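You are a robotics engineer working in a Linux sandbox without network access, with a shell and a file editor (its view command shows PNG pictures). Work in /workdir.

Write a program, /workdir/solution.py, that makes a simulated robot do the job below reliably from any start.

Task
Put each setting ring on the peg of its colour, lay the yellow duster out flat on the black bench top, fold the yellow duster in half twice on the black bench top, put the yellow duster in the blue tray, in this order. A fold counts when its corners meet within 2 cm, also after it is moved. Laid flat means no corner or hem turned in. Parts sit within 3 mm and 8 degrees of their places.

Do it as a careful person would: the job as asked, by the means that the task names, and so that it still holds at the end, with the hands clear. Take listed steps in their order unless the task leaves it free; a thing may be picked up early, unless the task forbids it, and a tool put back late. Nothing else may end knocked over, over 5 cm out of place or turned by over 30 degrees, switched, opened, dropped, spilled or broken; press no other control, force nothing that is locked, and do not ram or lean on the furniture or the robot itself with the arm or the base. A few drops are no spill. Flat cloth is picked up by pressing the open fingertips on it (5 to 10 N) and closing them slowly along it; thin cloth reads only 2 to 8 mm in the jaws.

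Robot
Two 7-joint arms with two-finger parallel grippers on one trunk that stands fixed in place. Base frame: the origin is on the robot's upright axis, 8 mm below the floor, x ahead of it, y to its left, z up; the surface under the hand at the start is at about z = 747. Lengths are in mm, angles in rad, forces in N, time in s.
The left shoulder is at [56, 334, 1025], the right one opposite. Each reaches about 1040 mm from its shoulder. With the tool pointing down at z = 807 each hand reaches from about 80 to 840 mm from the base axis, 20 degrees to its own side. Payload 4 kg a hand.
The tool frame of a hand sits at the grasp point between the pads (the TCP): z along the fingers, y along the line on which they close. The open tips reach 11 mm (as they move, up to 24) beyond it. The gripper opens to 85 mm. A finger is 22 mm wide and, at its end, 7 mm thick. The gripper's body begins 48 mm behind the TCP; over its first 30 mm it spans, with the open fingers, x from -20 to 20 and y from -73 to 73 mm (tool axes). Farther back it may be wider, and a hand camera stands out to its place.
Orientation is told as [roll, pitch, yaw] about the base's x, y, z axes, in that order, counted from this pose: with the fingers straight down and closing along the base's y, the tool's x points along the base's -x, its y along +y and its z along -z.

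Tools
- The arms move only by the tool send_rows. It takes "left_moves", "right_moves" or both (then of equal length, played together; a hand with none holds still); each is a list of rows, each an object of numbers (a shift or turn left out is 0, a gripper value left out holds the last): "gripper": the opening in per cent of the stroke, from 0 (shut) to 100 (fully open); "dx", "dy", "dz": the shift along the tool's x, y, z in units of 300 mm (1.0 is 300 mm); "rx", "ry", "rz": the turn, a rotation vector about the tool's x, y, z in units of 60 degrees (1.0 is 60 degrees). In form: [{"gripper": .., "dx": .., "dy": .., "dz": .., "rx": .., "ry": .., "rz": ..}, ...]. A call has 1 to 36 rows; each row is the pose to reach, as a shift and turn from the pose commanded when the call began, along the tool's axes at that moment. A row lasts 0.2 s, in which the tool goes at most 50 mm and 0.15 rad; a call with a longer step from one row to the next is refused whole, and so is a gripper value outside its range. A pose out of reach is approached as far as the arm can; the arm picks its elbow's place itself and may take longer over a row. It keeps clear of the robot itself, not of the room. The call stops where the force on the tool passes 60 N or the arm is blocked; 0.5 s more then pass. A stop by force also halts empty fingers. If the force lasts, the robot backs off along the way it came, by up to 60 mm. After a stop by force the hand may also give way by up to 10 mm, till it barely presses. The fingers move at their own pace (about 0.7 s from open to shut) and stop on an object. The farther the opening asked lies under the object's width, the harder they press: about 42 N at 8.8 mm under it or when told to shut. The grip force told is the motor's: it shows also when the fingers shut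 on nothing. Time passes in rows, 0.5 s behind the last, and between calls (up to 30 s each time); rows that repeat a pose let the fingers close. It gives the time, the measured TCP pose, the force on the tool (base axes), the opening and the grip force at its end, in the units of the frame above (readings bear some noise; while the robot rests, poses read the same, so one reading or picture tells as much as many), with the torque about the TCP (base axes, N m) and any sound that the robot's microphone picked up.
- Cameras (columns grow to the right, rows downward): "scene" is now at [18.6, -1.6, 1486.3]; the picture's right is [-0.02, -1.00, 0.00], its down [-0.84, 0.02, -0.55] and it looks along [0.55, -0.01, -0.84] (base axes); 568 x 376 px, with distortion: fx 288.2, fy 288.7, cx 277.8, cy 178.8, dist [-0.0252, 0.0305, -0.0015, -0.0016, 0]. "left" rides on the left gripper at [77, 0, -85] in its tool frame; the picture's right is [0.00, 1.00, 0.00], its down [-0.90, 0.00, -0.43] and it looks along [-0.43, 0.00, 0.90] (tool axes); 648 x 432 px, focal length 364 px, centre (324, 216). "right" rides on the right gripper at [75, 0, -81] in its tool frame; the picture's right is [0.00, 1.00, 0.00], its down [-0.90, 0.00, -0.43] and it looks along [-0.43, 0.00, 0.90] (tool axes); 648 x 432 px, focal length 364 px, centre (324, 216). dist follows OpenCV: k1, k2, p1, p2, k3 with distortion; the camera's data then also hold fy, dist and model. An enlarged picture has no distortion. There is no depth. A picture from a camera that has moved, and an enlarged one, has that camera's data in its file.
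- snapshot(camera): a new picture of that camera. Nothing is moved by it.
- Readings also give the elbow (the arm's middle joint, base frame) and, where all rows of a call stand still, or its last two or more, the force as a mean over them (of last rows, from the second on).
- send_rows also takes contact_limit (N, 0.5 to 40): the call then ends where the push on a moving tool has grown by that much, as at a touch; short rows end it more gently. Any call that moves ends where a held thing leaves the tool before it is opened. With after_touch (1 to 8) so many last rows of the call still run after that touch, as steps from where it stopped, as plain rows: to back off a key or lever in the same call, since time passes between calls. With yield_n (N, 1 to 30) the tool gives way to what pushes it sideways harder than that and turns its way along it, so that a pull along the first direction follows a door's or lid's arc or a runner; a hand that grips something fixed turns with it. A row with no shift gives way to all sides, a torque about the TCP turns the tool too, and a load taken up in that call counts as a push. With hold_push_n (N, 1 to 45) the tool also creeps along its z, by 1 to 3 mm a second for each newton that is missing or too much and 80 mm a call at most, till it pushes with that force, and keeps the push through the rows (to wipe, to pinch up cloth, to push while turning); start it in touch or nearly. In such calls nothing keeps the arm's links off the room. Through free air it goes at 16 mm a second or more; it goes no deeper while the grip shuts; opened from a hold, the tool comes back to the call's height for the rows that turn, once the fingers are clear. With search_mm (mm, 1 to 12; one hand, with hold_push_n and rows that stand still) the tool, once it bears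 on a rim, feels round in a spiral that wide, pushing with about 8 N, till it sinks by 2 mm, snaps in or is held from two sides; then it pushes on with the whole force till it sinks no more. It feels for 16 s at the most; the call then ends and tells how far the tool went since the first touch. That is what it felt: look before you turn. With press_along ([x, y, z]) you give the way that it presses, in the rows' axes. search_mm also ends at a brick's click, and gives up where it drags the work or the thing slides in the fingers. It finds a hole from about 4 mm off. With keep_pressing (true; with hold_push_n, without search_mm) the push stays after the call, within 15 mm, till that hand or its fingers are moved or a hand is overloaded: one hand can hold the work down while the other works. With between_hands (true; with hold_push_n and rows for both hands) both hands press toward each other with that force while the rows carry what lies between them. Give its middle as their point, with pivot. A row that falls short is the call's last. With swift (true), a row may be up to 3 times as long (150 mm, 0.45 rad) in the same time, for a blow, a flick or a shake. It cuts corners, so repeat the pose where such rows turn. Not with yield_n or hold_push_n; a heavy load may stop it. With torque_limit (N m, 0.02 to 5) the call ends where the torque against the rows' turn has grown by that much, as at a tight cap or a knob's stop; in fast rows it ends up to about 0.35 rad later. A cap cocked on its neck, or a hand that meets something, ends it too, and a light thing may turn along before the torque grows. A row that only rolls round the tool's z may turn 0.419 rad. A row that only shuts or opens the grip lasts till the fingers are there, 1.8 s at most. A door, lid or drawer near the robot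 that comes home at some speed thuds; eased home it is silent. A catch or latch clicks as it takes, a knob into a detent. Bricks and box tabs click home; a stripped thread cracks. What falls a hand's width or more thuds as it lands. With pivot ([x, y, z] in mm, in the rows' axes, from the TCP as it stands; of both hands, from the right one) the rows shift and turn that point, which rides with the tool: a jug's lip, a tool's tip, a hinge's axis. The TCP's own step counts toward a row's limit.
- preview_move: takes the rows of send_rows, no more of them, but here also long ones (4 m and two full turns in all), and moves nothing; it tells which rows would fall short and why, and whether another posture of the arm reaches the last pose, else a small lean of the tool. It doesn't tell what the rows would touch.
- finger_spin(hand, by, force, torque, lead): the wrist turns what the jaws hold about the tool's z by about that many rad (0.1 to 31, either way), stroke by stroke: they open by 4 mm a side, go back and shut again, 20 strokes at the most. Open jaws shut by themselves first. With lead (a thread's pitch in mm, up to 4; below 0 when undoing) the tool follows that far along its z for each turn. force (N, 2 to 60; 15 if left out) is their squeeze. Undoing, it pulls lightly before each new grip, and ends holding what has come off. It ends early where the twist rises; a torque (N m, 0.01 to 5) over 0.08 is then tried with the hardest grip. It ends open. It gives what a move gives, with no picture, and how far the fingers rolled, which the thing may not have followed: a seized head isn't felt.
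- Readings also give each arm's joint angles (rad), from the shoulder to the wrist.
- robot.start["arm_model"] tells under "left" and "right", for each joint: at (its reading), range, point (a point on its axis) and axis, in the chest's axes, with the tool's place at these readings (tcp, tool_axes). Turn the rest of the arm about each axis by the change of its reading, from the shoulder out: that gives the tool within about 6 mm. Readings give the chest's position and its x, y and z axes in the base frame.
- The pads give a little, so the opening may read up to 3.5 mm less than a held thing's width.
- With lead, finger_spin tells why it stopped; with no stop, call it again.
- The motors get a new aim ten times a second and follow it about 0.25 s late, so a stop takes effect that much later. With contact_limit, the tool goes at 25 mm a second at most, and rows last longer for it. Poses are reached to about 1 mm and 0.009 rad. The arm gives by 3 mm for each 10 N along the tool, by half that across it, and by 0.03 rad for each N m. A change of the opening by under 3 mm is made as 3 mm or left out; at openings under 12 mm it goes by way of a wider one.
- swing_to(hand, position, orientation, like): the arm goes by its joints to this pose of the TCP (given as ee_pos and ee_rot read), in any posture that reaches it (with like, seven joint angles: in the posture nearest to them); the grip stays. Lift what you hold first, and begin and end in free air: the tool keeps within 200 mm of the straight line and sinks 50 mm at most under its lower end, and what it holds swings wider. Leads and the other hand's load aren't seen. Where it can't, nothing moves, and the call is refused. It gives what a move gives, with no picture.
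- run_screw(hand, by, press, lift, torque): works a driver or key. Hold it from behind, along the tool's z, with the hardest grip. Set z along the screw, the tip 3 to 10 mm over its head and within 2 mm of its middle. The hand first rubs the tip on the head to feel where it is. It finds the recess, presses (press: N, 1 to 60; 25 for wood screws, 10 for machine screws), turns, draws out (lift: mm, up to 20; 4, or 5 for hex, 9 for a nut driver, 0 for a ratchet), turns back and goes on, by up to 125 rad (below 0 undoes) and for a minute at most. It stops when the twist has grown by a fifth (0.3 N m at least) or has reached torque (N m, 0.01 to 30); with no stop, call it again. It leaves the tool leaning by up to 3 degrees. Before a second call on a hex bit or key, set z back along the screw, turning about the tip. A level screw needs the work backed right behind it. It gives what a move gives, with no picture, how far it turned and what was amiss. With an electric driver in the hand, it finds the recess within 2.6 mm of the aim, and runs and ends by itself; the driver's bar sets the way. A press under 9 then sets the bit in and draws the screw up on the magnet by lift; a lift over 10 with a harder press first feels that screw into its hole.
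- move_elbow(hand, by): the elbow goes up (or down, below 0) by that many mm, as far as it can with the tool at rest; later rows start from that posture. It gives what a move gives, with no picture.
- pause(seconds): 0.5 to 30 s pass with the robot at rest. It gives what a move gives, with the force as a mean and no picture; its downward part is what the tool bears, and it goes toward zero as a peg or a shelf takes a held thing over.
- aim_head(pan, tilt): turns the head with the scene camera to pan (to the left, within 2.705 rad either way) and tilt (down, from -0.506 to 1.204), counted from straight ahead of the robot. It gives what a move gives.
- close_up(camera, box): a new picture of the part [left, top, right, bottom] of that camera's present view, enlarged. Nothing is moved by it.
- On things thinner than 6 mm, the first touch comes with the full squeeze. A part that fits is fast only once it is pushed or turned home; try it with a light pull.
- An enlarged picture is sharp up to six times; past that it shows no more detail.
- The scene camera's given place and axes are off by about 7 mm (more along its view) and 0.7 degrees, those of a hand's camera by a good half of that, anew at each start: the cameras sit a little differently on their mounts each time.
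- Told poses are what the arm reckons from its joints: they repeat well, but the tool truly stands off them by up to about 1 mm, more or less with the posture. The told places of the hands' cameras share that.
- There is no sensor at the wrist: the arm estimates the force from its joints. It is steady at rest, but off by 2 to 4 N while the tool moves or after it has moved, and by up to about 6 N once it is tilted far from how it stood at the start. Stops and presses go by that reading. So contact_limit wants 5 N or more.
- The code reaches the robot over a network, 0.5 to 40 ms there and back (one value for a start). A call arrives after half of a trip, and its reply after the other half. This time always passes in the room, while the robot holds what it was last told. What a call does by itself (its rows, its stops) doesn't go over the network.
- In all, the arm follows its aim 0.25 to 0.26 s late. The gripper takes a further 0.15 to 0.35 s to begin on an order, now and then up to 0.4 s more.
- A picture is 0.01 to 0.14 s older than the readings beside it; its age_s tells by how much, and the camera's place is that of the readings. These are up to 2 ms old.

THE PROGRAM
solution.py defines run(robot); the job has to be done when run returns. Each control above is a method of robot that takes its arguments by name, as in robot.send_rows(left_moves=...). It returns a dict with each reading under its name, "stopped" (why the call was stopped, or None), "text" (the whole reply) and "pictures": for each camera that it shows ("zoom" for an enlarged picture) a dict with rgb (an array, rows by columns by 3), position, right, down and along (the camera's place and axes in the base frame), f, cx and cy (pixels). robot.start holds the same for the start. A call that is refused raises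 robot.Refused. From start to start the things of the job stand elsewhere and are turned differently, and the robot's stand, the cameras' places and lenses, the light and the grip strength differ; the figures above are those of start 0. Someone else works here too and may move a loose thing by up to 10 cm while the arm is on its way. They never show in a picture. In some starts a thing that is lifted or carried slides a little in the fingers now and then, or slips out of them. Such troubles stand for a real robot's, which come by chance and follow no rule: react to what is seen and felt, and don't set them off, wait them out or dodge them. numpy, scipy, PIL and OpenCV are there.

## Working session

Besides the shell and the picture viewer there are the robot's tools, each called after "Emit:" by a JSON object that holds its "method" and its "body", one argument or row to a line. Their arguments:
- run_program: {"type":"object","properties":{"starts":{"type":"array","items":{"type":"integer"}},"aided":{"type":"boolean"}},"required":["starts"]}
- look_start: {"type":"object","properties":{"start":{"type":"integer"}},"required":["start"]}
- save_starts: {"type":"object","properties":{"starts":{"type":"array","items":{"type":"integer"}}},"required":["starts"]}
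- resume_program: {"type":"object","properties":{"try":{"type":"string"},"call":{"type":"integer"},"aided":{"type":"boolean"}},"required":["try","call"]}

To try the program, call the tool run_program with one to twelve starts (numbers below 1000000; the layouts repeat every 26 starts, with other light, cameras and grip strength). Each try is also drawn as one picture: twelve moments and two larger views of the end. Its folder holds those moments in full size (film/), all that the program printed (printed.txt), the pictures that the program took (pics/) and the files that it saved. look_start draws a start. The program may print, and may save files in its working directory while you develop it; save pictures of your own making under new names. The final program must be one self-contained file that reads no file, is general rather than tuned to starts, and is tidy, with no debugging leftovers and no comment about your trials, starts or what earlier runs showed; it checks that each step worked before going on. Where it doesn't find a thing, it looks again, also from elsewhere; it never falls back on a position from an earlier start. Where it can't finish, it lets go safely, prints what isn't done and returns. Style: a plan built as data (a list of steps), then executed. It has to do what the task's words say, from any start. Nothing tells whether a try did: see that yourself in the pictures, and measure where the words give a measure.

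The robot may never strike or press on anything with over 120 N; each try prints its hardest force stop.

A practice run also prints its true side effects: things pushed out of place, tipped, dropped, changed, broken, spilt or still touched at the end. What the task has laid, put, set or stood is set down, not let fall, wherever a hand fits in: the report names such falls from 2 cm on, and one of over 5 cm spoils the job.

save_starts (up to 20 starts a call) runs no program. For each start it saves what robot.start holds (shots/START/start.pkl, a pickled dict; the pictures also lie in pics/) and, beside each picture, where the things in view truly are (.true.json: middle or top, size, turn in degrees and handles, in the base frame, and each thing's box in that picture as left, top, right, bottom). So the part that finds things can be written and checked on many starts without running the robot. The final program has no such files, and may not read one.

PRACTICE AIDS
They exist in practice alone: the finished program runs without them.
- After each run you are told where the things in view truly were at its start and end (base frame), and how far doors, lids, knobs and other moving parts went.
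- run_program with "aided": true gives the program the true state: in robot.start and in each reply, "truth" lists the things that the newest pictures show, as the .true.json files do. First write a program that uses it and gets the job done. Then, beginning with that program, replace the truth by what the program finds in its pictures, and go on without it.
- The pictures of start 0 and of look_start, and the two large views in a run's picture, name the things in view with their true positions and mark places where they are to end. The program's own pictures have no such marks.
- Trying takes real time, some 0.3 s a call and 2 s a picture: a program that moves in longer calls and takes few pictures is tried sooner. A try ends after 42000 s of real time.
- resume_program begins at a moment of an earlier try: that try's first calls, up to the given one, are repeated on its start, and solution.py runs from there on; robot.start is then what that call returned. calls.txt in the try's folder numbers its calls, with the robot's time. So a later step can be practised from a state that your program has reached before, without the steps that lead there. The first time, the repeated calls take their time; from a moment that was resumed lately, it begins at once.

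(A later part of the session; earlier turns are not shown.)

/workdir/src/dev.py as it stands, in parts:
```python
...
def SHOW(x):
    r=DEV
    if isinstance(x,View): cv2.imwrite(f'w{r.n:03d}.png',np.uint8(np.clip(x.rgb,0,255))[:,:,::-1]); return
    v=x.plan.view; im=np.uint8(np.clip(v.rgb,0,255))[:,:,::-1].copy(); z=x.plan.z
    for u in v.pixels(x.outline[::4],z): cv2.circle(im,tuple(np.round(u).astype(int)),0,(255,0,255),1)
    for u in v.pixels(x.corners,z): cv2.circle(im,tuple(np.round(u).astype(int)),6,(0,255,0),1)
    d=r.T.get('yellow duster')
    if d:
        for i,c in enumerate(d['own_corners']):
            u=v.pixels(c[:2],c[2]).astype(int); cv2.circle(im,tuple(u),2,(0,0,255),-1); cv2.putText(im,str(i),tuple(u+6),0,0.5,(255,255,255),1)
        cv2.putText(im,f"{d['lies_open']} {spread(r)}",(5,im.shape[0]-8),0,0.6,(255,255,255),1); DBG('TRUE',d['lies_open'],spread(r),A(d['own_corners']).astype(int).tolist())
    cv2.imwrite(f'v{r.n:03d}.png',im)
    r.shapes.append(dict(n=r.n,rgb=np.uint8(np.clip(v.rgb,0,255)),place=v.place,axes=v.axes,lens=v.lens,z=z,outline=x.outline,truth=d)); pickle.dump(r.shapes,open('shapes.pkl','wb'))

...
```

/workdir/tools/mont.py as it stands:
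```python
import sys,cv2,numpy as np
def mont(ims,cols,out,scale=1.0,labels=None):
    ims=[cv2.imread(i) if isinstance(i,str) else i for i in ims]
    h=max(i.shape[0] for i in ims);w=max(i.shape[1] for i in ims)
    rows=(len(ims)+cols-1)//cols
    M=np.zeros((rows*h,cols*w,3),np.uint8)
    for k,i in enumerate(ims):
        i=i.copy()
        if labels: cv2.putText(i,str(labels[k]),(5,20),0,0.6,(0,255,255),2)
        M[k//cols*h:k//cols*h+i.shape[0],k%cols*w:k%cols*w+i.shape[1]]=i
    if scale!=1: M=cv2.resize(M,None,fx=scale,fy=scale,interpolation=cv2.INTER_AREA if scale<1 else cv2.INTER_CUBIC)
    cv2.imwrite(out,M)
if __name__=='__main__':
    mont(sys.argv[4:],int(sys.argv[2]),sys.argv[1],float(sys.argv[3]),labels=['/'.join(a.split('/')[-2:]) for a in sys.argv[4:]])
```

Emit:
{"method": "run_program", "body": {
  "starts": [8,13,15,4,26,27,31,35],
  "aided": true
}}

```text
start 8: the program ran to its end; ended at 575 s after 337 calls; force stops 0; side effects: none; picture: runs/041_start8/film.png
truly, at the start (base frame, mm): wooden peg stand middle [624.0, 130.0, 752.0], turned -124.0 degrees; white-banded setting ring middle [511.0, 290.0, 740.0], turned -84.0 degrees; blue-banded setting ring middle [461.0, 189.0, 740.0], turned 108.0 degrees; green-banded setting ring middle [716.0, 340.0, 740.0], turned -166.0 degrees; red-banded setting ring middle [413.0, 70.0, 740.0], turned -103.0 degrees; yellow duster middle [774.0, -171.0, 751.0], its own corners [[715.0, -105.0, 735.0], [644.0, -203.0, 734.0], [850.0, -207.0, 734.0], [871.0, -85.0, 734.0]], 28% lying open; black bench top top [651.0, -173.0, 733.0], turned -96.0 degrees; tray top [638.0, -469.0, 737.0], turned -127.0 degrees; blue tray middle [638.0, -469.0, 745.0], turned -127.0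 degrees; orange rubber stop middle [611.0, 559.0, 741.0], turned -96.0 degrees
truly, at the end (base frame, mm): wooden peg stand middle [618.0, 131.0, 752.0], turned -122.0 degrees; white-banded setting ring middle [663.0, 203.0, 758.0], turned -56.0 degrees; blue-banded setting ring middle [637.0, 161.0, 758.0], turned 147.0 degrees; green-banded setting ring middle [607.0, 114.0, 758.0], turned -152.0 degrees; red-banded setting ring middle [575.0, 64.0, 758.0], turned -53.0 degrees; yellow duster middle [612.0, -464.0, 744.0], its own corners [[592.0, -340.0, 739.0], [585.0, -351.0, 740.0], [582.0, -351.0, 749.0], [591.0, -379.0, 742.0]], 25% lying open; black bench top top [651.0, -173.0, 733.0], turned -96.0 degrees; tray top [638.0, -469.0, 737.0], turned -127.0 degrees; brass thumb nut middle [486.0, 622.0, 741.0], turned -96.0 degrees; blue tray middle [638.0, -469.0, 745.0], turned -127.0 degrees; orange rubber stop middle [611.0, 559.0, 741.0], turned -96.0 degrees; blue push knob middle [488.0, 692.0, 746.0], turned -96.0 degrees
# 147 Could not fold the duster in half this time: the fingers met something above the cloth
# 331 Could not see that the rings are still on their pegs this time: no loose blue ring was found
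All steps are done.
[13, 9, 30, 39, 17, 28] 916s

start 13: the program ran to its end; ended at 500 s after 256 calls; force stops 0; side effects: none; picture: runs/041_start13/film.png
truly, at the start (base frame, mm): wooden peg stand middle [698.0, 140.0, 749.0], turned -162.0 degrees; white-banded setting ring middle [560.0, 312.0, 737.0], turned 52.0 degrees; blue-banded setting ring middle [517.0, 112.0, 737.0], turned 46.0 degrees; green-banded setting ring middle [679.0, 366.0, 737.0], turned 80.0 degrees; red-banded setting ring middle [490.0, 339.0, 737.0], turned -130.0 degrees; yellow duster middle [702.0, -101.0, 748.0], its own corners [[639.0, -11.0, 731.0], [596.0, -147.0, 731.0], [782.0, -119.0, 732.0], [683.0, 5.0, 731.0]], 24% lying open; black bench top top [643.0, -55.0, 730.0], turned -94.0 degrees; tray top [621.0, -309.0, 734.0], turned -96.0 degrees; blue tray middle [621.0, -309.0, 743.0], turned -96.0 degrees
truly, at the end (base frame, mm): wooden peg stand middle [697.0, 140.0, 749.0], turned -162.0 degrees; white-banded setting ring middle [778.0, 167.0, 755.0], turned 41.0 degrees; blue-banded setting ring middle [731.0, 151.0, 755.0], turned 55.0 degrees; green-banded setting ring middle [678.0, 134.0, 755.0], turned 59.0 degrees; red-banded setting ring middle [621.0, 115.0, 755.0], turned -151.0 degrees; yellow duster middle [387.0, 175.0, 731.0], its own corners [[222.0, 357.0, 738.0], [566.0, 331.0, 731.0], [551.0, -12.0, 731.0], [218.0, 21.0, 723.0]], 97% lying open; black bench top top [643.0, -55.0, 730.0], turned -94.0 degrees; tray top [621.0, -309.0, 734.0], turned -96.0 degrees; blue tray middle [621.0, -309.0, 743.0], turned -96.0 degrees
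# 147 Could not lay the duster out flat this time: the fingers did not catch the cloth
# 160 Could not lay the duster out flat this time: the fingers did not catch the cloth
# 232 Could not lay the duster out flat this time: the fingers did not catch the cloth
# 253 Could not lay the duster out flat this time: the right hand fell short of its pose
Not done: lay the duster out flat; fold the duster in half; fold the duster in half again; put the duster in the tray; see that the rings are still on their pegs
[345, 343, 334, 336, 494, 466] 1034s

start 15: the program ran to its end; ended at 262 s after 156 calls; force stops 0; side effects: none; picture: runs/041_start15/film.png
truly, at the start (base frame, mm): wooden peg stand middle [697.0, 156.0, 763.0], turned -121.0 degrees; white-banded setting ring middle [588.0, 272.0, 751.0], turned -135.0 degrees; blue-banded setting ring middle [775.0, 367.0, 751.0], turned 157.0 degrees; green-banded setting ring middle [689.0, 320.0, 751.0], turned -107.0 degrees; red-banded setting ring middle [486.0, 267.0, 751.0], turned 147.0 degrees; yellow duster middle [761.0, -96.0, 766.0], its own corners [[685.0, -15.0, 745.0], [666.0, -175.0, 745.0], [821.0, -80.0, 776.0], [776.0, 17.0, 745.0]], 20% lying open; black bench top top [712.0, -90.0, 744.0], turned -94.0 degrees; tray top [717.0, -410.0, 748.0], turned -88.0 degrees
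truly, at the end (base frame, mm): wooden peg stand middle [698.0, 155.0, 763.0], turned -122.0 degrees; white-banded setting ring middle [743.0, 227.0, 769.0], turned -109.0 degrees; blue-banded setting ring middle [716.0, 185.0, 769.0], turned 175.0 degrees; green-banded setting ring middle [687.0, 138.0, 769.0], turned -89.0 degrees; red-banded setting ring middle [656.0, 88.0, 769.0], turned 167.0 degrees; yellow duster middle [701.0, 59.0, 754.0], its own corners [[885.0, 212.0, 745.0], [776.0, -119.0, 745.0], [523.0, -93.0, 745.0], [661.0, 202.0, 745.0]], 63% lying open; black bench top top [712.0, -90.0, 744.0], turned -94.0 degrees; tray top [717.0, -410.0, 748.0], turned -88.0 degrees
# 127 Could not lay the duster out flat this time: the left hand fell short of its pose
# 137 Could not lay the duster out flat this time: the fingers met something above the cloth
# 145 Could not lay the duster out flat this time: the fingers met something above the cloth
# 153 Could not lay the duster out flat this time: the fingers met something above the cloth
Not done: lay the duster out flat; fold the duster in half; fold the duster in half again; put the duster in the tray; see that the rings are still on their pegs
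[348, 254, 325, 224, 473, 340] 419s

start 4: the program ran to its end; ended at 403 s after 227 calls; force stops 0; side effects: none; picture: runs/041_start4/film.png
truly, at the start (base frame, mm): wooden peg stand middle [756.0, 307.0, 758.0], turned -103.0 degrees; white-banded setting ring middle [636.0, 167.0, 746.0], turned 34.0 degrees; blue-banded setting ring middle [582.0, 121.0, 746.0], turned -87.0 degrees; green-banded setting ring middle [509.0, 41.0, 746.0], turned 97.0 degrees; red-banded setting ring middle [538.0, 317.0, 746.0], turned -87.0 degrees; yellow duster middle [734.0, -12.0, 760.0], its own corners [[618.0, 13.0, 740.0], [682.0, -128.0, 740.0], [766.0, 18.0, 796.0], [691.0, 137.0, 761.0]], 22% lying open; black bench top top [691.0, -23.0, 739.0], turned -84.0 degrees; tray top [611.0, -299.0, 743.0], turned -86.0 degrees; blue tray middle [611.0, -299.0, 751.0], turned -86.0 degrees
truly, at the end (base frame, mm): wooden peg stand middle [757.0, 308.0, 758.0], turned -103.0 degrees; white-banded setting ring middle [776.0, 391.0, 764.0], turned 95.0 degrees; blue-banded setting ring middle [765.0, 342.0, 764.0], turned -24.0 degrees; green-banded setting ring middle [752.0, 289.0, 764.0], turned 167.0 degrees; red-banded setting ring middle [739.0, 230.0, 764.0], turned -53.0 degrees; yellow duster middle [599.0, -290.0, 747.0], its own corners [[682.0, -216.0, 749.0], [671.0, -202.0, 751.0], [661.0, -189.0, 757.0], [661.0, -187.0, 744.0]], 27% lying open; black bench top top [691.0, -23.0, 739.0], turned -84.0 degrees; tray top [611.0, -299.0, 743.0], turned -86.0 degrees; blue tray middle [611.0, -299.0, 751.0], turned -86.0 degrees; brass thumb nut middle [376.0, 724.0, 747.0], turned -84.0 degrees; orange rubber stop middle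 [510.0, 687.0, 747.0], turned -84.0 degrees
All steps are done.
[17, 17, 13, 36, 35, 19] 872s

start 26: the program ran to its end; ended at 545 s after 278 calls; force stops 0; side effects: none; picture: runs/041_start26/film.png
truly, at the start (base frame, mm): wooden peg stand middle [696.0, 267.0, 753.0], turned 75.0 degrees; white-banded setting ring middle [662.0, 455.0, 741.0], turned 118.0 degrees; blue-banded setting ring middle [471.0, 411.0, 741.0], turned -167.0 degrees; green-banded setting ring middle [348.0, 120.0, 741.0], turned -132.0 degrees; red-banded setting ring middle [406.0, 462.0, 741.0], turned -8.0 degrees; yellow duster middle [745.0, -38.0, 756.0], its own corners [[665.0, 9.0, 735.0], [665.0, -128.0, 735.0], [812.0, -10.0, 760.0], [707.0, 97.0, 735.0]], 23% lying open; black bench top top [636.0, -14.0, 734.0], turned -86.0 degrees; tray top [559.0, -272.0, 738.0], turned -99.0 degrees; brass thumb nut middle [545.0, 706.0, 742.0], turned -86.0 degrees; brass thumb nut middle [610.0, 711.0, 742.0], turned -86.0 degrees; orange rubber stop middle [480.0, 702.0, 742.0], turned -86.0 degrees; black clamp bar middle [571.0, 773.0, 739.0], turned -87.0 degrees; blue tray middle [559.0, -272.0, 746.0], turned -99.0 degrees
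truly, at the end (base frame, mm): wooden peg stand middle [695.0, 266.0, 753.0], turned 75.0 degrees; white-banded setting ring middle [673.0, 185.0, 759.0], turned 145.0 degrees; blue-banded setting ring middle [686.0, 232.0, 759.0], turned -141.0 degrees; green-banded setting ring middle [701.0, 285.0, 759.0], turned -60.0 degrees; red-banded setting ring middle [716.0, 344.0, 759.0], turned 1.0 degrees; yellow duster middle [559.0, -246.0, 742.0], its own corners [[628.0, -156.0, 767.0], [648.0, -172.0, 750.0], [665.0, -201.0, 739.0], [634.0, -163.0, 759.0]], 28% lying open; black bench top top [636.0, -14.0, 734.0], turned -86.0 degrees; tray top [559.0, -272.0, 738.0], turned -99.0 degrees; blue tray middle [559.0, -272.0, 746.0], turned -99.0 degrees; orange rubber stop middle [480.0, 702.0, 742.0], turned -86.0 degrees; brass thumb nut middle [347.0, 744.0, 742.0], turned -86.0 degrees
# 127 Could not lay the duster out flat this time: the fingers did not catch the cloth
All steps are done.
[30, 35, 52, 12, 64, 18] 1143s

start 27: the program ran to its end; ended at 421 s after 211 calls; force stops 0; side effects: none; picture: runs/041_start27/film.png
truly, at the start (base frame, mm): wooden peg stand middle [647.0, 88.0, 758.0], turned -159.0 degrees; white-banded setting ring middle [449.0, 249.0, 746.0], turned -54.0 degrees; blue-banded setting ring middle [354.0, 320.0, 746.0], turned 133.0 degrees; green-banded setting ring middle [613.0, 334.0, 746.0], turned -107.0 degrees; red-banded setting ring middle [864.0, 133.0, 746.0], turned 12.0 degrees; yellow duster middle [693.0, -189.0, 761.0], its own corners [[619.0, -131.0, 739.0], [582.0, -246.0, 739.0], [770.0, -194.0, 741.0], [721.0, -86.0, 739.0]], 23% lying open; black bench top top [629.0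, -133.0, 739.0], turned -92.0 degrees; tray top [598.0, -478.0, 743.0], turned -122.0 degrees; blue tray middle [598.0, -478.0, 751.0], turned -122.0 degrees
truly, at the end (base frame, mm): wooden peg stand middle [638.0, 86.0, 758.0], turned -160.0 degrees; white-banded setting ring middle [718.0, 114.0, 764.0], turned -59.0 degrees; blue-banded setting ring middle [671.0, 98.0, 764.0], turned 114.0 degrees; green-banded setting ring middle [619.0, 79.0, 764.0], turned -127.0 degrees; red-banded setting ring middle [563.0, 59.0, 764.0], turned 2.0 degrees; yellow duster middle [621.0, -16.0, 749.0], its own corners [[434.0, -93.0, 739.0], [600.0, -86.0, 741.0], [820.0, 57.0, 752.0], [510.0, 122.0, 748.0]], 53% lying open; black bench top top [629.0, -133.0, 739.0], turned -92.0 degrees; tray top [598.0, -478.0, 743.0], turned -122.0 degrees; brass thumb nut middle [420.0, 651.0, 747.0], turned -92.0 degrees; blue tray middle [598.0, -478.0, 751.0], turned -122.0 degrees; blue push knob middle [418.0, 721.0, 752.0], turned -92.0 degrees; brass thumb nut middle [613.0, 593.0, 747.0], turned -92.0 degrees
# 146 Could not lay the duster out flat this time: the left hand fell short of its pose
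# 162 Could not lay the duster out flat this time: the left hand fell short of its pose
# 199 Could not lay the duster out flat this time: the fingers met something above the cloth
# 208 Could not lay the duster out flat this time: the fingers met something above the cloth
Not done: lay the duster out flat; fold the duster in half; fold the duster in half again; put the duster in the tray; see that the rings are still on their pegs
[166, 262, 316, 228, 414, 226] 1026s

start 31: the program ran to its end; ended at 307 s after 180 calls; force stops 0; side effects: none; picture: runs/041_start31/film.png
truly, at the start (base frame, mm): wooden peg stand middle [687.0, 196.0, 764.0], turned 122.0 degrees; white-banded setting ring middle [386.0, 174.0, 752.0], turned -158.0 degrees; blue-banded setting ring middle [613.0, -3.0, 752.0], turned -176.0 degrees; green-banded setting ring middle [560.0, 192.0, 752.0], turned -94.0 degrees; red-banded setting ring middle [574.0, 353.0, 752.0], turned 134.0 degrees; yellow duster middle [712.0, -58.0, 764.0], its own corners [[628.0, -46.0, 747.0], [660.0, -179.0, 746.0], [759.0, -29.0, 746.0], [649.0, 37.0, 746.0]], 25% lying open; black bench top top [658.0, -97.0, 745.0], turned -88.0 degrees; tray top [694.0, -447.0, 749.0], turned -123.0 degrees
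truly, at the end (base frame, mm): wooden peg stand middle [685.0, 196.0, 764.0], turned 123.0 degrees; white-banded setting ring middle [731.0, 124.0, 770.0], turned -155.0 degrees; blue-banded setting ring middle [704.0, 167.0, 770.0], turned -170.0 degrees; green-banded setting ring middle [674.0, 213.0, 770.0], turned -96.0 degrees; red-banded setting ring middle [642.0, 264.0, 770.0], turned 119.0 degrees; yellow duster middle [692.0, -452.0, 755.0], its own corners [[664.0, -329.0, 750.0], [664.0, -335.0, 752.0], [653.0, -349.0, 758.0], [671.0, -353.0, 754.0]], 26% lying open; black bench top top [658.0, -97.0, 745.0], turned -88.0 degrees; tray top [694.0, -447.0, 749.0], turned -123.0 degrees; brass thumb nut middle [397.0, 671.0, 753.0], turned -88.0 degrees; orange rubber stop middle [528.0, 625.0, 754.0], turned -88.0 degrees; blue push knob middle [390.0, 741.0, 758.0], turned -88.0 degrees
All steps are done.
[6, 18, 18, 25, 24, 19] 566s

start 35: the program ran to its end; ended at 632 s after 336 calls; force stops 0; side effects: none; picture: runs/041_start35/film.png
truly, at the start (base frame, mm): wooden peg stand middle [788.0, 282.0, 757.0], turned 131.0 degrees; white-banded setting ring middle [579.0, 310.0, 745.0], turned -133.0 degrees; blue-banded setting ring middle [624.0, 371.0, 745.0], turned 71.0 degrees; green-banded setting ring middle [483.0, 405.0, 745.0], turned -122.0 degrees; red-banded setting ring middle [524.0, -19.0, 745.0], turned 67.0 degrees; yellow duster middle [706.0, -18.0, 758.0], its own corners [[628.0, 49.0, 740.0], [592.0, -69.0, 739.0], [768.0, -20.0, 740.0], [783.0, 56.0, 743.0]], 25% lying open; black bench top top [627.0, -67.0, 738.0], turned -88.0 degrees; tray top [510.0, -389.0, 742.0], turned -57.0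 degrees; blue tray middle [510.0, -389.0, 751.0], turned -57.0 degrees; brass thumb nut middle [556.0, 656.0, 746.0], turned -88.0 degrees; orange rubber stop middle [491.0, 654.0, 747.0], turned -88.0 degrees; brass thumb nut middle [621.0, 658.0, 746.0], turned -88.0 degrees
truly, at the end (base frame, mm): wooden peg stand middle [788.0, 282.0, 757.0], turned 131.0 degrees; white-banded setting ring middle [844.0, 217.0, 763.0], turned -150.0 degrees; blue-banded setting ring middle [811.0, 255.0, 763.0], turned 65.0 degrees; green-banded setting ring middle [775.0, 297.0, 763.0], turned -139.0 degrees; red-banded setting ring middle [736.0, 342.0, 763.0], turned 100.0 degrees; yellow duster middle [508.0, -393.0, 747.0], its own corners [[530.0, -276.0, 762.0], [528.0, -277.0, 744.0], [527.0, -280.0, 745.0], [532.0, -287.0, 757.0]], 26% lying open; black bench top top [627.0, -67.0, 738.0], turned -88.0 degrees; tray top [510.0, -389.0, 742.0], turned -57.0 degrees; blue tray middle [510.0, -389.0, 751.0], turned -57.0 degrees; brass thumb nut middle [360.0, 699.0, 746.0], turned -88.0 degrees; orange rubber stop middle [491.0, 654.0, 747.0], turned -88.0 degrees
# 45 Could not put the white ring on its peg this time: the white ring has shifted in the fingers
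# 82 Could not put the blue ring on its peg this time: the blue ring is no longer where it was seen
# 204 Could not fold the duster in half again this time: the second fold is not even
All steps are done.
[18, 3, 14, 12, 17, 16] 1501s
```

```bash
cd /workdir && cat > tools/seq.py <<'E'
# seq.py cols scale RUN[:from[:to]] ...  -> tmp/a.png of the duster looks
import sys,glob,re
from mont import mont
fs=[];lb=[]
for a in sys.argv[3:]:
    p=a.split(':'); lo=int(p[1]) if len(p)>1 else 60; hi=int(p[2]) if len(p)>2 else 9999
    for f in sorted(glob.glob(f'/workdir/runs/{p[0]}/v*.png')):
        n=int(re.findall(r'v(\d+)',f)[-1])
        if lo<=n<=hi: fs.append(f); lb.append(f"{p[0].split('start')[1]}:{n}")
import cv2,numpy as np
s=float(sys.argv[2]); ims=[cv2.resize(cv2.imread(f)[:,60:-60],None,fx=s,fy=s,interpolation=cv2.INTER_AREA) for f in fs]
mont(ims,int(sys.argv[1]),'/workdir/tmp/a.png',1,lb)
E
sed -i 's/(5,im.shape\[0\]-8),0,0.6/(65,im.shape[0]-8),0,0.7/' src/dev.py
python3 tools/seq.py 9 0.42 041_start13 041_start15 041_start27
```

```text
(no output)
```

View /workdir/tmp/a.png

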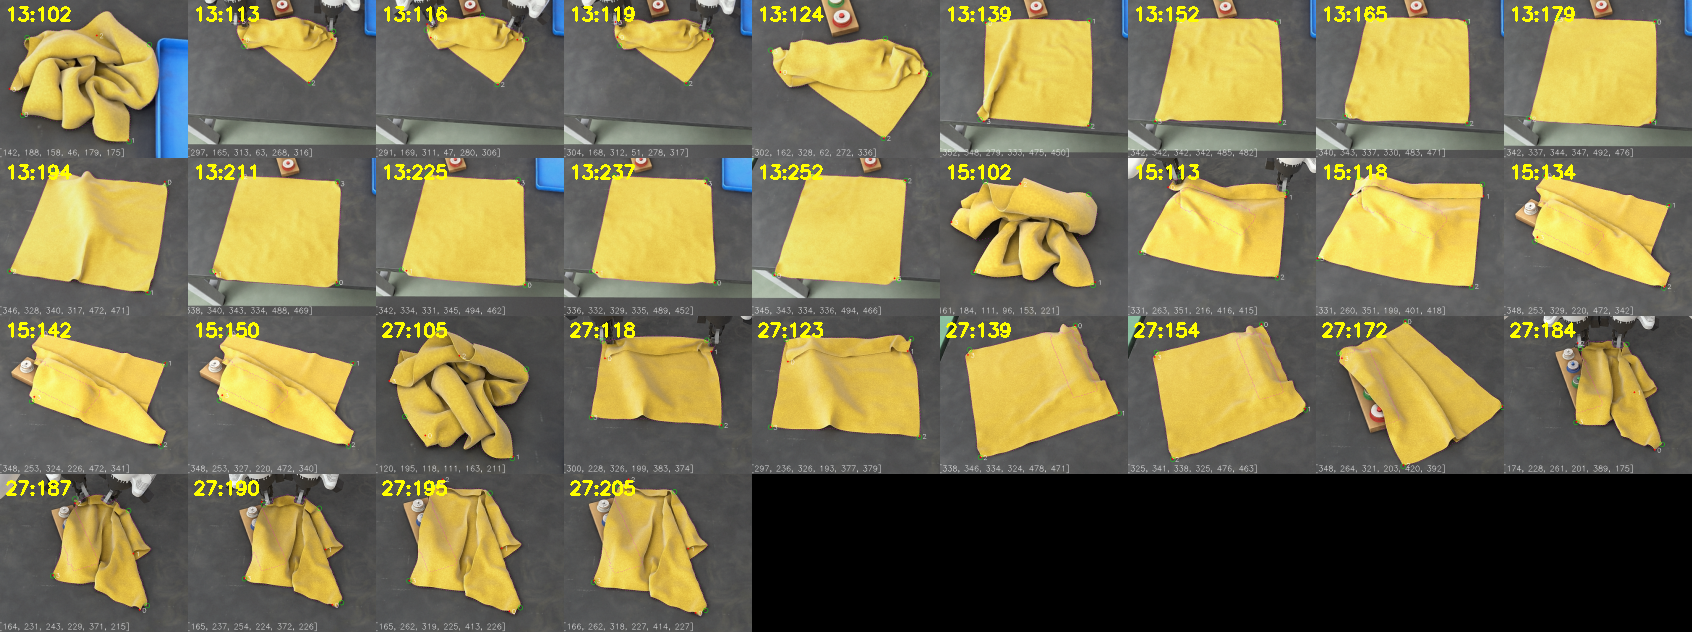

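View /workdir/tmp/b.png

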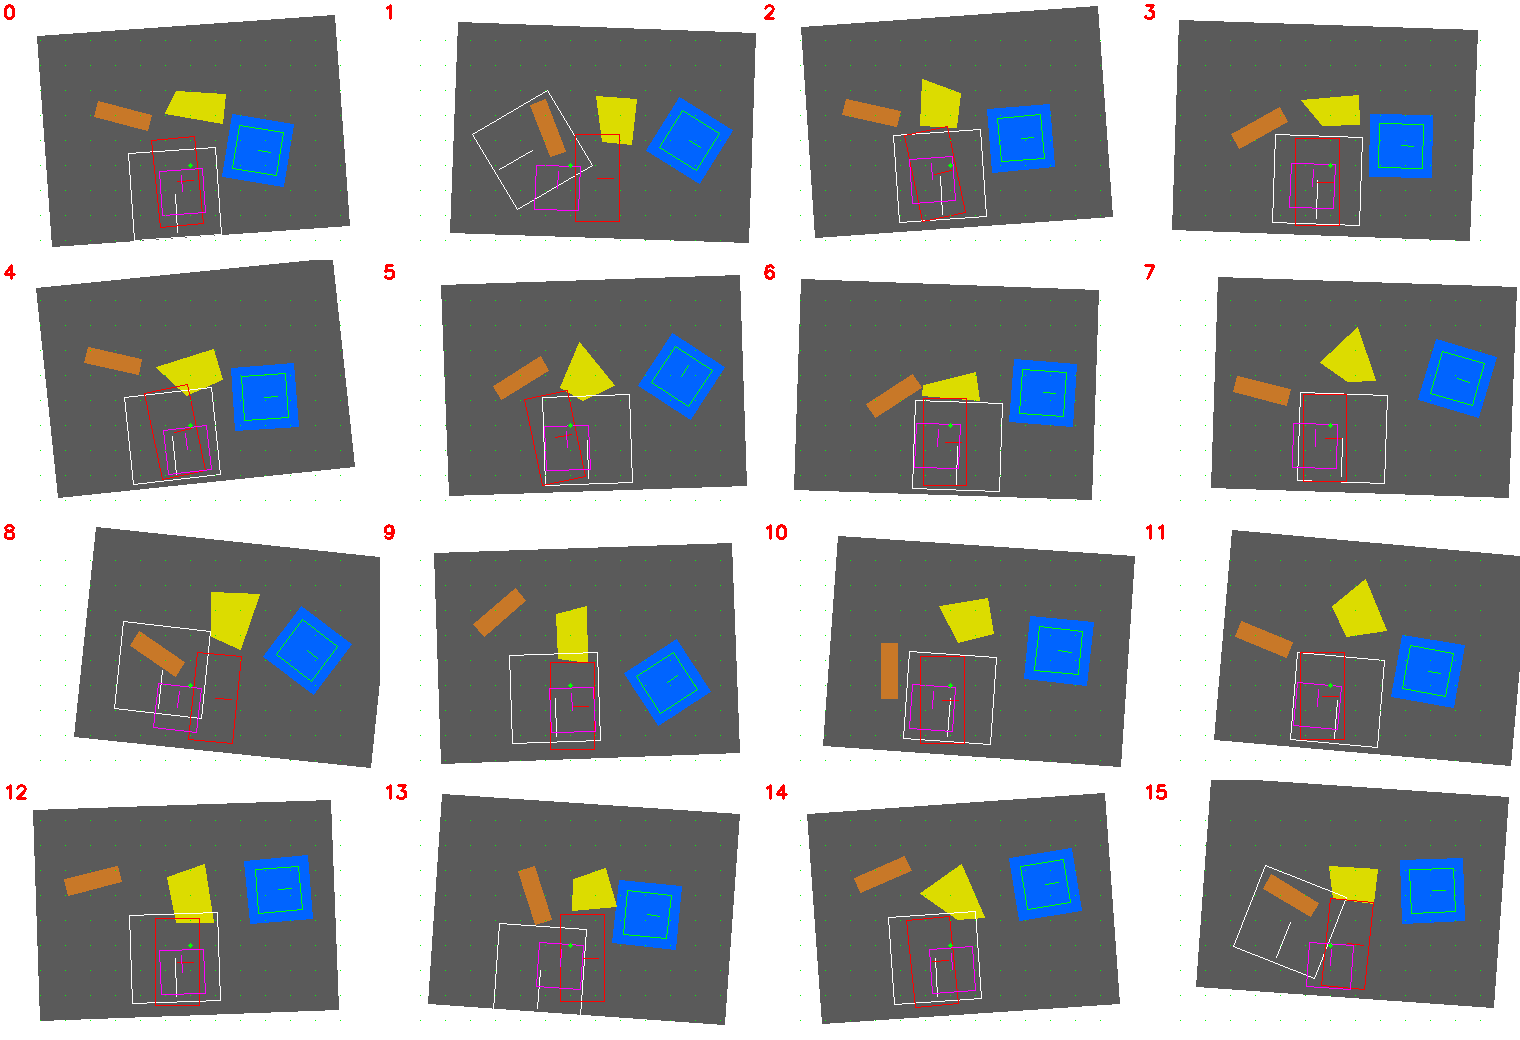

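```bash
cd /workdir && sed -n '/^>> 119 /,/^>> 128 /p' runs/041_start15/log.txt | grep -v TRUE | cut -c1-420 | tail -5; sed -n '/^#123/,/^#146/p' runs/041_start27/log.txt | grep -v TRUE | grep -E "^#|reach|short" | cut -c1-420
```

```text
>> 126 send_ 3 5s t208.6 | l [561.0, 310.5, 814.1] y-146 F[-1.0, 1.2, 0.3] w2.0 e277 j-0.4 | r [496.0, 2.8, 812.7] y128 F[0.8, 0.8, -0.4] w1.5 e-148 j-1.6
#126   runway [462.6 271.1] 147.92 -197.91
>> 127 send_ 36 27s t215.4 | l [880.7, 171.7, 1127.2] y-159 F[-0.4, 1.4, -1.2] w2.0 e265 j-0.5 | r [755.3, -109.9, 1131.9] y108 F[2.2, 2.2, 1.7] w1.5 e-246 j-1.5 left hand out of reach, approached as far as the arm can: row 20 (row 20: joint 4 at its end (1 is at the shoulder); short by 31.0 mm and 0.052 rad)
#127 SETBACK the left hand fell short of its pose
>> 128 send_ 17 17s t219.7 | l [649.4, 199.5, 797.0] y-159 F[-0.3, 2.4, -0.5] w2.0 e288 j-0.2 | r [522.3, -82.3, 799.1] y108 F[2.1, 0.8, 0.3] w1.5 e-160 j-1.7
#123   hem 177.71 326.2 14.25 6.68 7.03
#123   grips ('left', [531.1, 186.3], [221.5,  -0. ,  -0. ]) ('right', [ 505.1, -118.4], [126.9,  -0. ,   0. ]) 190.05
#126   strayed 0.0
#129   pinch [2.0, 1.6]
#132   span 306.7
#132   runway [534.3 324.7] 108.95 -152.31
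#134   widths [2.0, 1.6] [-2.6, -2.5]
#139   rect [347.  342.1 318.5 354.3] misfit 21.75 blunt 27.38 wavy 16.87 area 0.9
#139   hem -68.39 342.05 15.59 21.52 6.35
#139   hem 17.92 318.45 21.52 28.7 16.87
#139   hem 106.9 354.3 28.7 24.95 14.5
#139   hem -159.95 347.04 24.95 15.59 7.94
#139   grips ('left', [492.1, -24.1], [154.6,  -0. ,   0. ]) ('right', [790.6,  95.6], [241.2, -16.5, -30.1]) 7.1
#142   strayed 0.0
#145   pinch [2.0, 1.6]
>> 146 send_ 3 25s t265.6 | l [497.8, -21.3, 766.3] y155 F[-0.3, -2.6, -2.5] w2.0 e144 j-0.3 | r [780.7, 87.9, 772.0] y-118 F[-1.0, 0.2, -1.1] w1.6 e-252 j0.4 left hand out of reach, approached as far as the arm can: row 1 (row 1: the arm would meet the other arm; short by 7.0 mm and 0.0 rad)
#146 SETBACK the left hand fell short of its pose
```

```bash
cd /workdir && cat > tools/folds.py <<'E'
# per-stage corner report + montage of the looks after each fold
import sys,re,glob,cv2,numpy as np
from mont import mont
ims=[];lb=[]
for run in sys.argv[1:]:
    step=None; rows=[]
    for l in open(f'/workdir/runs/{run}/log.txt'):
        if ' STEP ' in l: step=l.split('STEP ')[1].strip(); rows.append([step,None,None,''])
        if ' pinch ' in l and rows: rows[-1][3]=l.split('pinch')[1].strip()
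        m=re.match(r'#(\d+) TRUE (\S+) (\[.*?\]) (.*)',l)
        if m and rows: rows[-1][1:3]=int(m[1]),np.array(eval(m[4]))
    out=run
    for step,n,C,w in rows:
        if n is None or not step.startswith(('lay','fold','put the d')): continue
        d=[int(round(np.linalg.norm((C[i]-C[j])[:2]))) for i,j in ((0,1),(1,2),(2,3),(3,0),(0,2),(1,3))]
        tag={'lay':'L','put':'T'}.get(step[:3],'F2' if 'again' in step else 'F1')
        out+=f" | {tag}#{n} {'' if tag=='L' else 'w'+w.replace(' ','')} {[x for x in d if x<200] if tag!='L' else d[:4]} z{(C[:,2]-C[:,2].min()).tolist()}".replace(', ',',')
        ims.append(cv2.resize(cv2.imread(f'/workdir/runs/{run}/v{n:03d}.png')[:,70:-70],None,fx=0.62,fy=0.62,interpolation=cv2.INTER_AREA)); lb.append(f"{run.split('start')[1]}:{n}")
    print(out)
mont(ims,4 if len(ims)<=8 else 6 if len(ims)%4 else 8 if len(ims)>20 else 4,'/workdir/tmp/a.png',1,lb)
E
python3 tools/folds.py 041_start8 041_start4 041_start26 041_start31 041_start35
```

```text
041_start8 | L#142  [342,341,342,331] z[0,0,0,0] | F1#144 w [] z[0,0,0,0] | F1#163 w[2.5,2.5] [16,8] z[5,0,7,2] | F2#177 w[4.0,6.8] [14,2,3,17,15,5] z[0,0,9,10] | T#196 w[3.2] [13,3,29,39,15,29] z[0,1,10,3]
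041_start4 | L#177  [351,349,335,344] z[0,2,8,7] | F1#191 w[2.4,2.8] [2,11] z[2,0,0,9] | F2#204 w[3.6,9.6] [2,11,3,15,13,13] z[6,2,3,0] | T#223 w[8.8] [18,16,2,36,34,18] z[5,7,13,0]
041_start26 | L#120  [344,262,354,233] z[3,3,0,0] | L#226  [352,354,347,333] z[12,0,0,0] | F1#241 w[2.0,2.3] [3,8] z[0,1,2,2] | F2#255 w[3.5,3.5] [17,8,13,12,24,8] z[0,2,1,0] | T#274 w[8.4] [26,34,49,9,58,17] z[28,11,0,20]
041_start31 | L#131  [351,346,339,345] z[1,0,0,0] | F1#144 w[4.0,3.2] [6,9] z[4,2,6,0] | F2#157 w[4.0,4.0] [6,19,10,18,25,13] z[0,1,9,4] | T#176 w[10.1] [6,18,18,25,23,19] z[0,2,8,4]
041_start35 | L#178  [352,345,336,348] z[7,0,0,0] | F1#191 w[3.6,3.9] [6,9] z[8,2,3,0] | F2#204 w[3.6,5.9] [7,31,36,2,37,5] z[0,1,3,2] | L#287  [350,350,335,339] z[2,0,0,0] | F1#300 w[5.3,2.0] [4,45] z[0,2,2,5] | F2#314 w[4.5,4.5] [22,12,4,16,13,10] z[3,0,0,11] | T#332 w[3.9] [2,3,9,11,5,11] z[18,0,1,13]
```

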